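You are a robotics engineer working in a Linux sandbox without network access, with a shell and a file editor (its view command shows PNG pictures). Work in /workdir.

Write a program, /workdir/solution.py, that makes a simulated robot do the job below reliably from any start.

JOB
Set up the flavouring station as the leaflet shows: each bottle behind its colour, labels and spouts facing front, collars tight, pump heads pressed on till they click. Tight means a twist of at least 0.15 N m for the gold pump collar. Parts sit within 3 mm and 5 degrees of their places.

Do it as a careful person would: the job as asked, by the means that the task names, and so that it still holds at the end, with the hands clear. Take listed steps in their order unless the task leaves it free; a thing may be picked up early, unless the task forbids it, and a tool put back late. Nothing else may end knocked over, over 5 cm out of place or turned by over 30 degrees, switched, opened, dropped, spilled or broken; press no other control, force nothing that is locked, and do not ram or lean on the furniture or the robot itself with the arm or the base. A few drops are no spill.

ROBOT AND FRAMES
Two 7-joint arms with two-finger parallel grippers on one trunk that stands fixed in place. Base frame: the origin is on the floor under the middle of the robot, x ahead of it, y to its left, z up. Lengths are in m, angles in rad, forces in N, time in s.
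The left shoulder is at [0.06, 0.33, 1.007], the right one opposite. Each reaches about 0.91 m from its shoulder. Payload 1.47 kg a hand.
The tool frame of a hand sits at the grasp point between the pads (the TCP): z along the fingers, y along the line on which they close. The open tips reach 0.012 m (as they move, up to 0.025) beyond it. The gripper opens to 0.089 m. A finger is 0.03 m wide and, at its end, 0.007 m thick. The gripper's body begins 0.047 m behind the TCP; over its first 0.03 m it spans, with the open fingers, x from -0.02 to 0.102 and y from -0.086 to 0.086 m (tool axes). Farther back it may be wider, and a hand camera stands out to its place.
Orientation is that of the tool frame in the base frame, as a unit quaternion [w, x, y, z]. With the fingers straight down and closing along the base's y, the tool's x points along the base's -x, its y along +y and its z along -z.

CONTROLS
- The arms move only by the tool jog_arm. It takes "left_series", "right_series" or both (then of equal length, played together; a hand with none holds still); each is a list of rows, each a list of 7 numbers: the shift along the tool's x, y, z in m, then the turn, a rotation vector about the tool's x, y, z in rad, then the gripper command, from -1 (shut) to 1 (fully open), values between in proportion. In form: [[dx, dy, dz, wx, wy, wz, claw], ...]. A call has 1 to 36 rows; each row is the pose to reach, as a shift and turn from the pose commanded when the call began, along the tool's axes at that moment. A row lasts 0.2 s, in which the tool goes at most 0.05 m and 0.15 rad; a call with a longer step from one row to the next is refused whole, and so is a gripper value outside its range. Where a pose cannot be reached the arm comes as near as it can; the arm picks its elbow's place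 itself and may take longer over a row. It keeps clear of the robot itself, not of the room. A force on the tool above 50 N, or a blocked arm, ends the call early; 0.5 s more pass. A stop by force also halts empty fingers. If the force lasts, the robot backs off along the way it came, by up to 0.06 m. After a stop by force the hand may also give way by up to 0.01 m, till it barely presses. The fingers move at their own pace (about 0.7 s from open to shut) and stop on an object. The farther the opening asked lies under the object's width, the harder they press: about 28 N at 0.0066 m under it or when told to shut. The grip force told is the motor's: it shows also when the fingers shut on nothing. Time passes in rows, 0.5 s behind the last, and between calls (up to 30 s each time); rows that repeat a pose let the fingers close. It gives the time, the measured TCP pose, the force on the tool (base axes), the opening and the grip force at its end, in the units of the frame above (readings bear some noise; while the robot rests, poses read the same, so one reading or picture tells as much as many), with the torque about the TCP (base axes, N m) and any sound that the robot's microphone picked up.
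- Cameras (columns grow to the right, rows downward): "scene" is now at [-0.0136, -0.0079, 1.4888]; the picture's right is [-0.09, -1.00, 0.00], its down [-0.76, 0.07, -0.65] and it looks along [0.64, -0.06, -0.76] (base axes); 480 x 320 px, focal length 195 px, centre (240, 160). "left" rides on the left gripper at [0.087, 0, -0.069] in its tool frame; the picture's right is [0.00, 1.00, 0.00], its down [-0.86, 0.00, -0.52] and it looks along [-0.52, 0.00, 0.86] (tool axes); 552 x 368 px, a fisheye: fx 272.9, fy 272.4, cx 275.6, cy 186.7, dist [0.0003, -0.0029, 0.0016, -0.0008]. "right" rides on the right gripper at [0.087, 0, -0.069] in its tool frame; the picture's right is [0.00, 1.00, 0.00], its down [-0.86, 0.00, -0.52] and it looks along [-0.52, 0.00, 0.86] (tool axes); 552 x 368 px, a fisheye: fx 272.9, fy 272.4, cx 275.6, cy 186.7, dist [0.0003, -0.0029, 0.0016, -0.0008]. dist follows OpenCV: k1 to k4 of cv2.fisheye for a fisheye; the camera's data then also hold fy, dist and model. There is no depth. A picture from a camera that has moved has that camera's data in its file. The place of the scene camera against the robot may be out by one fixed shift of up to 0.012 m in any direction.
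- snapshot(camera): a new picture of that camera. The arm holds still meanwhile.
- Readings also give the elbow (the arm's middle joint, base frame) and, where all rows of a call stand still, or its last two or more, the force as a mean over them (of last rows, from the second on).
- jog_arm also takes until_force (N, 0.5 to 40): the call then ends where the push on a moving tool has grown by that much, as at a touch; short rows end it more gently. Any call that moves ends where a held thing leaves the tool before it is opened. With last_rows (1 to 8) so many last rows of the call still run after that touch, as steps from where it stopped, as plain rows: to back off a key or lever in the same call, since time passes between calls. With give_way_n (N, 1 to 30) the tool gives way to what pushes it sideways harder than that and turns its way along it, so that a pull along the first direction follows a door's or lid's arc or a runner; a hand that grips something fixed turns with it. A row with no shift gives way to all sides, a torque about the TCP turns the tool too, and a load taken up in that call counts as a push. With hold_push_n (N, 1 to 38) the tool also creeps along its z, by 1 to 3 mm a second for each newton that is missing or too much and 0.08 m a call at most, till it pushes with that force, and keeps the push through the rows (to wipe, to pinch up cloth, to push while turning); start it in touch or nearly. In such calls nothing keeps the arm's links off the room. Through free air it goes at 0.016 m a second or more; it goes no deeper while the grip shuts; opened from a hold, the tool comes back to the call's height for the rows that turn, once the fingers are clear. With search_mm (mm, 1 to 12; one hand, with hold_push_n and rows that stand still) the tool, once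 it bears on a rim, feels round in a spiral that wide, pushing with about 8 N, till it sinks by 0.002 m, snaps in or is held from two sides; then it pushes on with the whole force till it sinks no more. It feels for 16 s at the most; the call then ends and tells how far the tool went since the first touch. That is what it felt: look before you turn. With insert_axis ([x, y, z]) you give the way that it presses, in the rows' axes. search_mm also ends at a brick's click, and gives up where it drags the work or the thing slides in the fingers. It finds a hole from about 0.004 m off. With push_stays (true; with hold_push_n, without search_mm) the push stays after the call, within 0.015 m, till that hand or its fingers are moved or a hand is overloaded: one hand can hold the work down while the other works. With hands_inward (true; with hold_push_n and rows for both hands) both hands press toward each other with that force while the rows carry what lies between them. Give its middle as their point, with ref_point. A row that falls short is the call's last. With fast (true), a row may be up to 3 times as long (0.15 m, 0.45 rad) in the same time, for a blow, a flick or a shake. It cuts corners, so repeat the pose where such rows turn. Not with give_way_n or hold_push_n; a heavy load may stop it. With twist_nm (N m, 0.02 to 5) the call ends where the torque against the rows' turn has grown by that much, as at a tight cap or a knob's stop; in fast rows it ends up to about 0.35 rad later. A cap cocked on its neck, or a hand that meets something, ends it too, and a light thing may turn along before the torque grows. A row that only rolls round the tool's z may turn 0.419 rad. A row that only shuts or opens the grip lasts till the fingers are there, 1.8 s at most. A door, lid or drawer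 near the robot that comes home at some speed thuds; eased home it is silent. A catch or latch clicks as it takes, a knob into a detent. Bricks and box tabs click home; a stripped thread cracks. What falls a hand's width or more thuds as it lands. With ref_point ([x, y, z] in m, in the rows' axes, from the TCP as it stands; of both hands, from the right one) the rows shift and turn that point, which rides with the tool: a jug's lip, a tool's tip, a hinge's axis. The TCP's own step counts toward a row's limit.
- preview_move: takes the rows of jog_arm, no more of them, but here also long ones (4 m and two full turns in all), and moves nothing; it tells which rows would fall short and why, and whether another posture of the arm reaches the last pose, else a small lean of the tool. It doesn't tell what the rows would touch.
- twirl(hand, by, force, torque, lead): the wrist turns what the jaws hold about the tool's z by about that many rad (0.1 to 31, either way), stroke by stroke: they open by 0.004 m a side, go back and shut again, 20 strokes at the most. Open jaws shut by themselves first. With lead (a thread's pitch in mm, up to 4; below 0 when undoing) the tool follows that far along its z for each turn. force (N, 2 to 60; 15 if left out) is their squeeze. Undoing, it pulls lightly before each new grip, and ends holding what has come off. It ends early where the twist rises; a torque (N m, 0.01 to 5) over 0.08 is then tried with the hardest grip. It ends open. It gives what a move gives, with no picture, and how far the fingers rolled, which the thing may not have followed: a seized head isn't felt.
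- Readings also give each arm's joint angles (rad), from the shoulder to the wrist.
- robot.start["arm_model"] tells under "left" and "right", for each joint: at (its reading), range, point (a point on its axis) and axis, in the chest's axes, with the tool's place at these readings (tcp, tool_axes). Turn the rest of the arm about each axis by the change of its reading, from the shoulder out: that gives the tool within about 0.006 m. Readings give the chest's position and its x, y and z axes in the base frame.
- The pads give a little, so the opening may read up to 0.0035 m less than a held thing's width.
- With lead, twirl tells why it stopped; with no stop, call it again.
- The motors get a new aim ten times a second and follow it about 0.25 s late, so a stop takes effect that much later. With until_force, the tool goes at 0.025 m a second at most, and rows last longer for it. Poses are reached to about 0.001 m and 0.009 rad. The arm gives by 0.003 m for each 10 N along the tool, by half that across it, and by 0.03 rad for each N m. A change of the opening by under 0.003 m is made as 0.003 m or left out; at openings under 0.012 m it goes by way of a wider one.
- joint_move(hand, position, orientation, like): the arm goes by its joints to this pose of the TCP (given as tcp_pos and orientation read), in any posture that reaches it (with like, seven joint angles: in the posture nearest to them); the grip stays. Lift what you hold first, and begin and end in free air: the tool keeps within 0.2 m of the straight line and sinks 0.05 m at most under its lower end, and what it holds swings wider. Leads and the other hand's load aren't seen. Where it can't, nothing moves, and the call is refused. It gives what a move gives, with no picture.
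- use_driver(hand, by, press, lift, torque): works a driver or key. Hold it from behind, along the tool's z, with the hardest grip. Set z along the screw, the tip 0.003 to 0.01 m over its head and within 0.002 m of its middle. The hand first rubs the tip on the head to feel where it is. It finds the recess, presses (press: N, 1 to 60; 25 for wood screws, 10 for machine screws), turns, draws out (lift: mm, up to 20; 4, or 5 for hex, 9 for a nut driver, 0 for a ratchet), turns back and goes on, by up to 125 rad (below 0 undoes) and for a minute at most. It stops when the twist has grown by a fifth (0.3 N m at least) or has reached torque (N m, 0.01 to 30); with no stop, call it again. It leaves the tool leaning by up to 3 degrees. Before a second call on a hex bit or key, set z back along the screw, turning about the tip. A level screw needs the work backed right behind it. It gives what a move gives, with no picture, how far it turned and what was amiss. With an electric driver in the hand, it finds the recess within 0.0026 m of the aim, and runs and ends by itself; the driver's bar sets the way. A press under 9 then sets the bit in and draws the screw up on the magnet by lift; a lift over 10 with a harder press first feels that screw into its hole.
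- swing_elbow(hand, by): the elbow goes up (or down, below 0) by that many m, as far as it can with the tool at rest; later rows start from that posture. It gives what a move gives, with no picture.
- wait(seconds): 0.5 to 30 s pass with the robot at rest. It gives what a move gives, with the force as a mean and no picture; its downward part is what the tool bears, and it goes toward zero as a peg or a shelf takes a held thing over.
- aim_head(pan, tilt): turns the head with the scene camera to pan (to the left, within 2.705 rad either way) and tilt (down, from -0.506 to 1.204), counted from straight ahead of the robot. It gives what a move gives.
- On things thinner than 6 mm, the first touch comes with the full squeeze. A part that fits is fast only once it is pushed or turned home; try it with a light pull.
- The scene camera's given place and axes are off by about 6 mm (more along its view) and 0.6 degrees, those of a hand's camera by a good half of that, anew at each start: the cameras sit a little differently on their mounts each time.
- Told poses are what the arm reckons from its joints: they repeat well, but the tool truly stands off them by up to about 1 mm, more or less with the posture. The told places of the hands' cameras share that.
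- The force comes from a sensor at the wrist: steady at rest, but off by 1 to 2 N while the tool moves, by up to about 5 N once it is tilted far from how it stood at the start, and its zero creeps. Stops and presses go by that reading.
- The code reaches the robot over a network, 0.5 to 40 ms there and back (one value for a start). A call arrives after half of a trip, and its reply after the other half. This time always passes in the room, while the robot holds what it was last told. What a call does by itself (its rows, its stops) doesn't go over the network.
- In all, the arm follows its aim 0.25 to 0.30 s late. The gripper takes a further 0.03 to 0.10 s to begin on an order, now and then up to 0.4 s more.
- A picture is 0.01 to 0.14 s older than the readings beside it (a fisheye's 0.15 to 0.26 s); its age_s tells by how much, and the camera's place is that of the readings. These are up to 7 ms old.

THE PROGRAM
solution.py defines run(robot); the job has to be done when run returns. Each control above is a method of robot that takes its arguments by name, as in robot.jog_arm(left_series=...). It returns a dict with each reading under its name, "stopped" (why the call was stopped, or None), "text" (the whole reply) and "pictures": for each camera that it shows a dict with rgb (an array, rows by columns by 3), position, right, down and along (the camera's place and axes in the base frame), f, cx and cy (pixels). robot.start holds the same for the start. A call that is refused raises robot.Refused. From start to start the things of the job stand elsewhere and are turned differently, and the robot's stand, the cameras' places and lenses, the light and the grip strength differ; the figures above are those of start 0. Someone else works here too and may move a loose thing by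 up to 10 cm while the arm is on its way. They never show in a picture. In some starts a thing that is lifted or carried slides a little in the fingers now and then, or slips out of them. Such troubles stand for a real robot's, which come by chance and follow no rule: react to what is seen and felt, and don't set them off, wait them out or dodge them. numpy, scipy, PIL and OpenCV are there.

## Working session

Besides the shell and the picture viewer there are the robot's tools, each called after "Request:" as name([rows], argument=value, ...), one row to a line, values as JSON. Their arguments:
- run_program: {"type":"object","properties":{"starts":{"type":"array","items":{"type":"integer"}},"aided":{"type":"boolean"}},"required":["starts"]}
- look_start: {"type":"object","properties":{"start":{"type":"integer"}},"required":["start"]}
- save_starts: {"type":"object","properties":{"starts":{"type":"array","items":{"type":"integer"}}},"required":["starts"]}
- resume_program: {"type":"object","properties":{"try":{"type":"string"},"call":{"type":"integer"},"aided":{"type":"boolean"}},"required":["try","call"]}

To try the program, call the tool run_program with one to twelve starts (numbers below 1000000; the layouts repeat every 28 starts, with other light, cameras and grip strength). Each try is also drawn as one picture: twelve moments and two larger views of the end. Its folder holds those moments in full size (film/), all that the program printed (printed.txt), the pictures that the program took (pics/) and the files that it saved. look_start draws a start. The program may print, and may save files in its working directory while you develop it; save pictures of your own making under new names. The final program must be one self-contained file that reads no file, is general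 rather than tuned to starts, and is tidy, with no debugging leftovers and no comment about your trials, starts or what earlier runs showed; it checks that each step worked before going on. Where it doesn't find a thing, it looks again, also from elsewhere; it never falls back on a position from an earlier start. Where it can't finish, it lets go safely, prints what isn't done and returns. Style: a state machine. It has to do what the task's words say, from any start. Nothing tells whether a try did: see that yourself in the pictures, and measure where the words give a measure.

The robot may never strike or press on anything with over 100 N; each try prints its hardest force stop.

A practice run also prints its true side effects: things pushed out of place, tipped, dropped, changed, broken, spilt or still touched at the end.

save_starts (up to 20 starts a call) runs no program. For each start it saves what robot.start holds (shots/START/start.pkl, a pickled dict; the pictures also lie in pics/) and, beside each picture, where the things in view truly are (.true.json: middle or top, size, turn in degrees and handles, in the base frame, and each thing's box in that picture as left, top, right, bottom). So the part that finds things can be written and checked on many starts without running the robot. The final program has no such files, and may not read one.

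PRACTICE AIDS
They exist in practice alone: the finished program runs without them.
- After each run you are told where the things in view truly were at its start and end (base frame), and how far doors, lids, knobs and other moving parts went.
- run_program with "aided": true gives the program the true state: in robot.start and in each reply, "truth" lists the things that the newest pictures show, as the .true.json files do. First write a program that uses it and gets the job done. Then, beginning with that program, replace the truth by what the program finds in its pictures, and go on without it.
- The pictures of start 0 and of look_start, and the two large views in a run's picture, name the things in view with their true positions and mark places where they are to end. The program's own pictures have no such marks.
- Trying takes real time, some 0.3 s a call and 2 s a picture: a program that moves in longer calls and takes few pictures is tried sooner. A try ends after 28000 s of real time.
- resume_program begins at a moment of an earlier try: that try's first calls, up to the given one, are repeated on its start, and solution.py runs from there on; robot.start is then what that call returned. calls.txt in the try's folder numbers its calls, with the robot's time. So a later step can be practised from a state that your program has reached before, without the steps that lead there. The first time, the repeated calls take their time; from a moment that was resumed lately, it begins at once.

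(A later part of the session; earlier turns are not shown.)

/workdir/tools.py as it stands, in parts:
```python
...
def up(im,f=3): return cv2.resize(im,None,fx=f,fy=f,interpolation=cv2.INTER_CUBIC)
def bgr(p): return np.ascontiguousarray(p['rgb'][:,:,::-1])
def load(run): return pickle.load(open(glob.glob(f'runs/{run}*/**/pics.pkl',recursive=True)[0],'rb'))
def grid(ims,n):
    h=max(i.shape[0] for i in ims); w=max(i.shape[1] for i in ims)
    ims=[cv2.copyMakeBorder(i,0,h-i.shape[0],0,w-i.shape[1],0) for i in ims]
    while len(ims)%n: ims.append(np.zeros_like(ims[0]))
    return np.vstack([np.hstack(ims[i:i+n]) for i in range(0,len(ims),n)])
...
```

```bash
cd /workdir && ls && cat tools.py && cat lib1.py && nproc && free -g
```

```text
exp1.py
lib0.py
lib1.py
pics
runs
shots
solution.py
start0
tools.py
v
import json,glob,pickle,numpy as np,cv2
def truth(s):
    out={}
    for c in ('scene','left','right'):
        for t in json.load(open(f'shots/{s}/pics/000_{c}.true.json'))['things']:
            out[(t['name'],tuple(t['centre']))]=t
    return list(out.values())
def up(im,f=3): return cv2.resize(im,None,fx=f,fy=f,interpolation=cv2.INTER_CUBIC)
def bgr(p): return np.ascontiguousarray(p['rgb'][:,:,::-1])
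def load(run): return pickle.load(open(glob.glob(f'runs/{run}*/**/pics.pkl',recursive=True)[0],'rb'))
def grid(ims,n):
    h=max(i.shape[0] for i in ims); w=max(i.shape[1] for i in ims)
    ims=[cv2.copyMakeBorder(i,0,h-i.shape[0],0,w-i.shape[1],0) for i in ims]
    while len(ims)%n: ims.append(np.zeros_like(ims[0]))
    return np.vstack([np.hstack(ims[i:i+n]) for i in range(0,len(ims),n)])
def proj(p,X):
    Rc=np.array([p['right'],p['down'],p['along']]); c=(np.asarray(X,float)-p['position'])@Rc.T
    if p.get('model')=='fisheye':
        r=np.hypot(c[...,0],c[...,1])+1e-12; t=np.arctan2(r,c[...,2]); k=p['dist']; t2=t*t
        td=t*(1+t2*(k[0]+t2*(k[1]+t2*(k[2]+t2*k[3]))))
        return np.stack([p['cx']+p['f']*td*c[...,0]/r,p['cy']+p['fy']*td*c[...,1]/r],-1)
    return np.stack([p['cx']+p['f']*c[...,0]/c[...,2],p['cy']+p['f']*c[...,1]/c[...,2]],-1)
def ortho(p,O,U,V,ur,vr,s=4,gamma=1,tick=10):
    "plane O+u*U+v*V; ur, vr in mm; u right, v up"
    u=np.arange(ur[0],ur[1],1/s); v=np.arange(vr[1],vr[0],-1/s)
    X=np.array(O)+1e-3*(u[None,:,None]*np.array(U)+v[:,None,None]*np.array(V))
    q=proj(p,X).astype(np.float32); im=cv2.remap(bgr(p),q[...,0],q[...,1],cv2.INTER_CUBIC)
    if gamma!=1: im=(255*(im/255.)**gamma).astype(np.uint8)
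    for a in range(int(np.ceil(ur[0]/tick))*tick,ur[1],tick):
        x=int(round((a-ur[0])*s)); cv2.line(im,(x,0),(x,8),(0,255,255)); 
        if a%(2*tick)==0: cv2.putText(im,str(a),(x-8,20),0,0.4,(0,255,255))
        for b in range(int(np.ceil(vr[0]/tick))*tick,vr[1],tick):
            y=int(round((vr[1]-b)*s)); cv2.circle(im,(x,y),1,(0,255,255),-1)
    for b in range(int(np.ceil(vr[0]/tick))*tick,vr[1],tick):
        y=int(round((vr[1]-b)*s)); cv2.putText(im,str(b),(2,y+4),0,0.4,(0,255,255))
    return im
import numpy as np, cv2, pickle
from scipy.spatial.transform import Rotation as Rot
def q2R(q): return Rot.from_quat([q[1],q[2],q[3],q[0]]).as_matrix()
def R2q(R):
    x,y,z,w=Rot.from_matrix(R).as_quat(); return [float(w),float(x),float(y),float(z)]
def Rz(a): return Rot.from_rotvec([0,0,a]).as_matrix()
def Ry(a): return Rot.from_rotvec([0,a,0]).as_matrix()
D=np.pi/180; A=np.array
def tool(yaw=0,tilt=0): return Rz(yaw*D)@Ry(-tilt*D)@np.diag([1.,-1,-1])
class Rb:
    def __init__(s,robot):
        s.r=robot; s.s=dict(robot.start); s.g={h:1 for h in('left','right')}; s.pics=[]; s.c={h:s.pose(h) for h in s.g}
    def pose(s,h): return np.array(s.s[h+'_tcp_pos']),q2R(s.s[h+'_orientation'])
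    def upd(s,r): s.s={**s.s,**r}; return r
    def move(s,**T):
        n=1;dw={}
        for h,(p,R) in T.items():
            p0,R0=s.c[h]; d=R0.T@(A(p)-p0); w=Rot.from_matrix(R0.T@R).as_rotvec(); dw[h]=np.r_[d,w]
            n=int(max(n,np.ceil(np.linalg.norm(d)/0.045),np.ceil(np.linalg.norm(w)/0.14)))
        r=s.upd(s.r.jog_arm(**{h+'_series':[[*map(float,dw[h]*min(k,n)/n),s.g[h]] for k in range(1,n+3)] for h in T}))
        for h,(p,R) in T.items():
            s.c[h]=(A(p),R); pp,RR=s.pose(h)
            print(h,np.round(p,3),'err',np.round((pp-p)*1e3,1),np.round(Rot.from_matrix(RR@R.T).as_rotvec()/D,2),r[h+'_joint angles'],r['stopped'],{k:v for k,v in r.items() if 'short' in k or 'heard' in k})
            if np.linalg.norm(pp-p)>0.004: print(r['text'][-400:]); s.c[h]=(pp,RR)
    def jmove(s,h,p,R,like):
        r=s.upd(s.r.joint_move(hand=h,position=list(map(float,p)),orientation=R2q(R),like=like)); s.c[h]=(A(p),R)
    def snap(s,h,tag=''):
        r=s.r.snapshot(camera=h); p=dict(r['pictures'][h]); p['tag']=tag; p['cam']=h; p['truth']=r.get('truth')
        if h!='scene': p['tcp'],p['R']=s.pose(h); p['opening']=s.s[h+'_opening']
        s.pics.append(p); return p
    def save(s): pickle.dump(s.pics,open('pics.pkl','wb'))
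def aim(target,yaw,tilt,dist):
    R=tool(yaw,tilt); cam=A(target)-dist*(R@A([-0.5165,0,0.8563])); return cam-R@A([0.0866,0,-0.0697]),R
2
               total        used        free      shared  buff/cache   available
Mem:               3           0           3           0           0           3
Swap:              0           0           0
```

```bash
cd /workdir && cat exp1.py && ls runs runs/010_start0 && cat shots/0/pics/*scene*.true.json | head -c 3000; ls shots/0 shots/0/pics
```

```text
def run(robot):
    b=Rb(robot)
    T={t['name']:A(t['centre']) for t in robot.start['truth']}; S=T['oak syrup stand']
    b.jmove('left',[0.42,0.36,1.10],tool(0,25),[0,-0.3,0,2.0,0,1.3,0])
    b.jmove('right',[0.42,-0.36,1.10],tool(0,25),[0,-0.3,0,2.0,0,1.3,0])
    b.snap('scene','park')
    b.move(left=aim(S+[-0.07,0.31,0],-5,45,0.33),right=aim(S+[-0.07,-0.31,0],5,45,0.33))
    b.snap('left','survey'); b.snap('right','survey')
    for h,sg,o in(('left',-1,'right'),('right',1,'left')):
        b.move(**{o:([0.40,sg*0.48,1.08],tool(0,25))})
        for yaw,tilt,dist in((25,45,0.30),(55,50,0.24),(25,35,0.21),(-10,60,0.22)):
            b.move(**{h:aim(S+[0,0,0.02],sg*yaw,tilt,dist)}); b.snap(h,'stand')
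        b.move(**{h:(S+[-0.12,-sg*0.1,0.25],tool(0,35))})
        if h=='left':
            b.move(left=aim(T['square cherry bottle'],-10,55,0.21)); b.snap(h,'bottle')
            b.move(left=aim(S+[-0.125,0.31,0],0,35,0.18)); b.snap(h,'small')
        else:
            P=T['black drip pan']
            b.move(right=aim(P+[0.07,0.035,0.11],10,40,0.19)); b.snap(h,'pump')
            b.move(right=aim(T['steel drip grate'],0,35,0.19)); b.snap(h,'grate')
            b.move(right=aim(P+[-0.03,0,0],85,25,0.24)); b.snap(h,'pan')
    b.save()
runs:
002_start1
004_start0
005_start0
006_start0
007_start0
008_start0
009_start0
010_start0
010_start10
010_start14
010_start3
010_start5
010_start7

runs/010_start0:
calls.txt
film
film.png
pics
pics.pkl
printed.txt
solution.py
{"time_s": 0.0, "things": [{"name": "oak syrup stand", "centre": [0.64, -0.095, 0.773], "size": [0.276, 0.144, 0.046], "yaw": -90.0, "tilt": 0, "foot_top_z": [0.75, 0.796], "box": [217, 138, 275, 168]}, {"name": "square caramel bottle", "centre": [0.617, 0.324, 0.816], "size": [0.048, 0.048, 0.124], "yaw": -90.0, "tilt": 0, "foot_top_z": [0.754, 0.878], "box": [148, 144, 165, 167]}, {"name": "square mint bottle", "centre": [0.617, 0.248, 0.816], "size": [0.048, 0.048, 0.124], "yaw": -90.0, "tilt": 0, "foot_top_z": [0.754, 0.878], "box": [164, 143, 180, 167]}, {"name": "square cherry bottle", "centre": [0.617, 0.172, 0.816], "size": [0.048, 0.048, 0.124], "yaw": -90.0, "tilt": 0, "foot_top_z": [0.754, 0.878], "box": [181, 142, 196, 166]}, {"name": "square blueberry bottle", "centre": [0.617, 0.096, 0.816], "size": [0.048, 0.048, 0.124], "yaw": -90.0, "tilt": 0, "foot_top_z": [0.754, 0.878], "box": [198, 142, 211, 165]}, {"name": "dip tube pump", "centre": [0.625, -0.295, 0.829], "size": [0.026, 0.026, 0.15], "yaw":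 -90.0, "tilt": 0, "foot_top_z": [0.754, 0.904], "box": [285, 136, 291, 150]}, {"name": "dip tube pump", "centre": [0.625, -0.365, 0.829], "size": [0.026, 0.026, 0.15], "yaw": -90.0, "tilt": 0, "foot_top_z": [0.754, 0.904]}, {"name": "dip tube pump", "centre": [0.625, -0.435, 0.829], "size": [0.026, 0.026, 0.15], "yaw": -90.0, "tilt": 0, "foot_top_z": [0.754, 0.904], "box": [313, 131, 321, 149]}, {"name": "dip tube pump", "centre": [0.625, -0.505, 0.829], "size": [0.026, 0.026, 0.15], "yaw": -90.0, "tilt": 0, "foot_top_z": [0.754, 0.904], "box": [327, 130, 336, 148]}, {"name": "black drip pan", "centre": [0.555, -0.4, 0.762], "size": [0.25, 0.052, 0.016], "yaw": -90.0, "tilt": 0, "foot_top_z": [0.754, 0.77], "box": [282, 157, 337, 170]}, {"name": "steel drip grate", "centre": [0.477, -0.4, 0.773], "size": [0.242, 0.044, 0.025], "yaw": -90.0, "tilt": 0, "foot_top_z": [0.761, 0.786], "box": [287, 170, 343, 182]}, {"name": "gold pump collar", "centre": [0.545, 0.324, 0.764], "size": [0.036, 0.036, 0.021], "yaw": -90.0, "tilt": 0, "foot_top_z": [0.754, 0.775], "box": [151, 170, 161, 179]}, {"name": "gold pump collar", "centre": [0.545, 0.248, 0.764], "size": [0.036, 0.036, 0.021], "yaw": -90.0, "tilt": 0, "foot_top_z": [0.754, 0.775], "box": [168, 169, 177, 178]}, {"name": "gold pump collar", "centre": [0.545, 0.172, 0.764], "size": [0.036, 0.036, 0.021], "yaw": -90.0, "tilt": 0, "foot_top_z": [0.754, 0.775], "box": [185, 168, 194, 177]}, {"name": "gold pump collar", "centre": [0.545, 0.096, 0.764], "size": [0.036, 0.036, 0.021], "yaw": -90.0, "tilt": 0, "foot_top_z": [0.754, 0.775], "box": [202, 167, 210, 176]}, {"name": "black pump head", "centre": [0.478, 0.324, 0.765], "size": [0.024, 0.067, 0.022], "yaw": -90.0, "tilt": 0, "foot_top_z": [0.754, 0.776], "box": [150, 179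, 157, 194]}]}shots/0:
pics
start.pkl

shots/0/pics:
000_left.json
000_left.png
000_left.true.json
000_right.json
000_right.png
000_right.true.json
000_scene.json
000_scene.png
000_scene.true.json
```

```bash
cd /workdir && python3 -c "
from tools import *
P=load('010_start7')
print([(i,p['cam'],p['tag']) for i,p in enumerate(P)])
cv2.imwrite('v/a.png',grid([bgr(p) for p in P[0:9]],3))
cv2.imwrite('v/b.png',grid([bgr(p) for p in P[9:]],3))
"
```

```text
[(0, 'scene', 'park'), (1, 'left', 'survey'), (2, 'right', 'survey'), (3, 'left', 'stand'), (4, 'left', 'stand'), (5, 'left', 'stand'), (6, 'left', 'stand'), (7, 'left', 'bottle'), (8, 'left', 'small'), (9, 'right', 'stand'), (10, 'right', 'stand'), (11, 'right', 'stand'), (12, 'right', 'stand'), (13, 'right', 'pump'), (14, 'right', 'grate'), (15, 'right', 'pan')]
```

View /workdir/v/a.png

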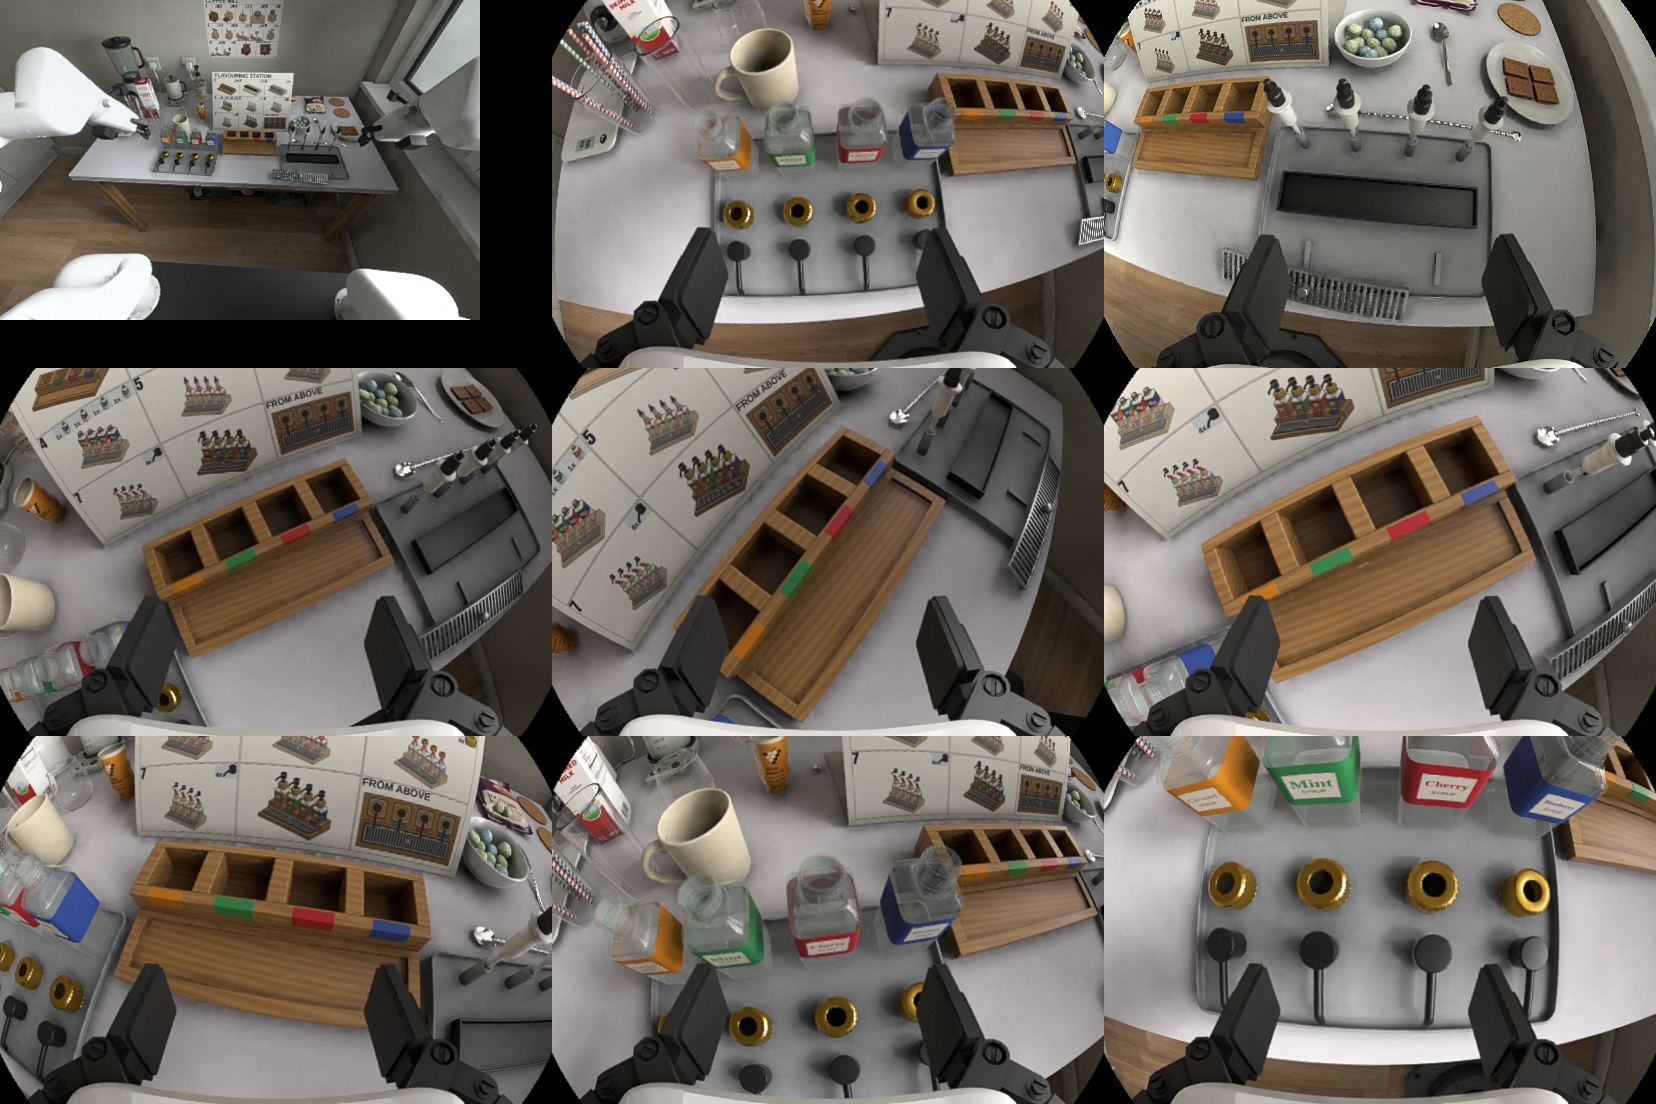

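View /workdir/v/b.png

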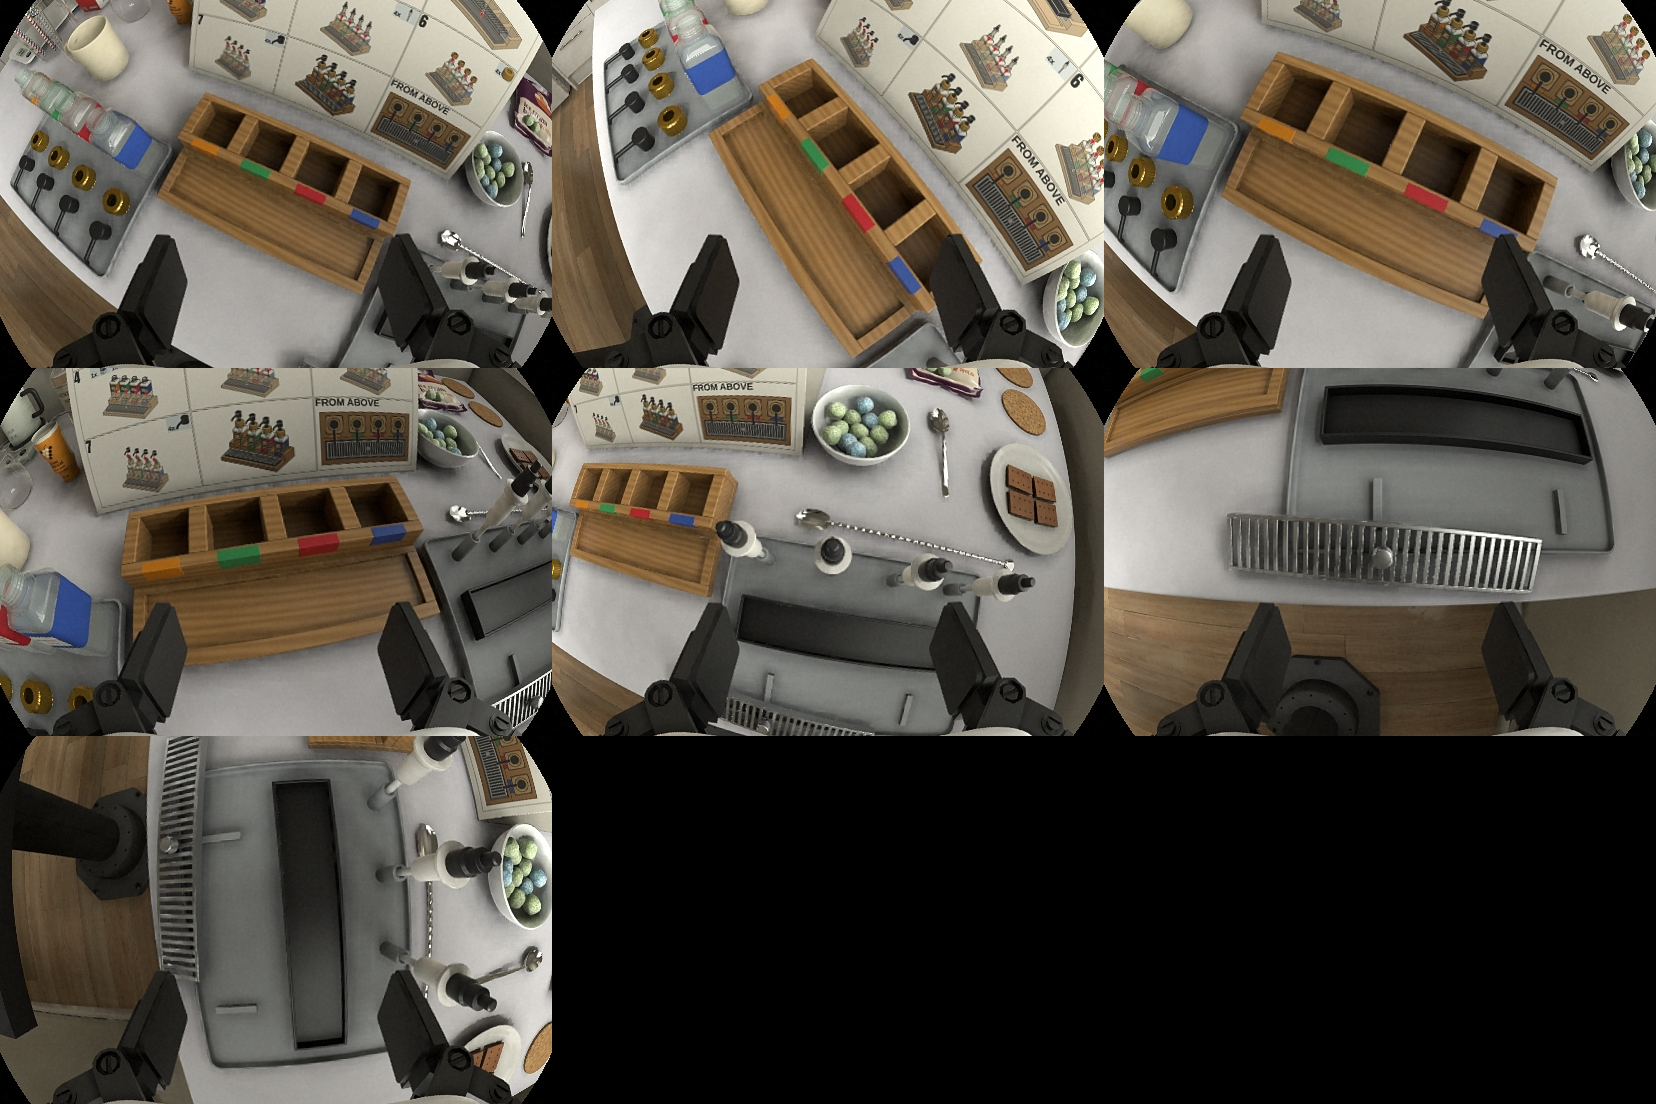

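```bash
cd /workdir && python3 -c "
from tools import *
ims=[]
for s in (0,3,5,10,14):
    P=load('010_start%d'%s)
    ims+= [bgr(P[1]),bgr(P[2]),bgr(P[14])]
cv2.imwrite('v/a.png',grid(ims,3))
P=load('010_start7')
g=lambda im:(255*(im/255.)**0.6).astype(np.uint8)
cv2.imwrite('v/b.png',grid([g(up(bgr(P[6])[200:368,0:276],4)),up(bgr(P[8])[100:268,140:416],4)],1))
"
```

```text
(no output)
```

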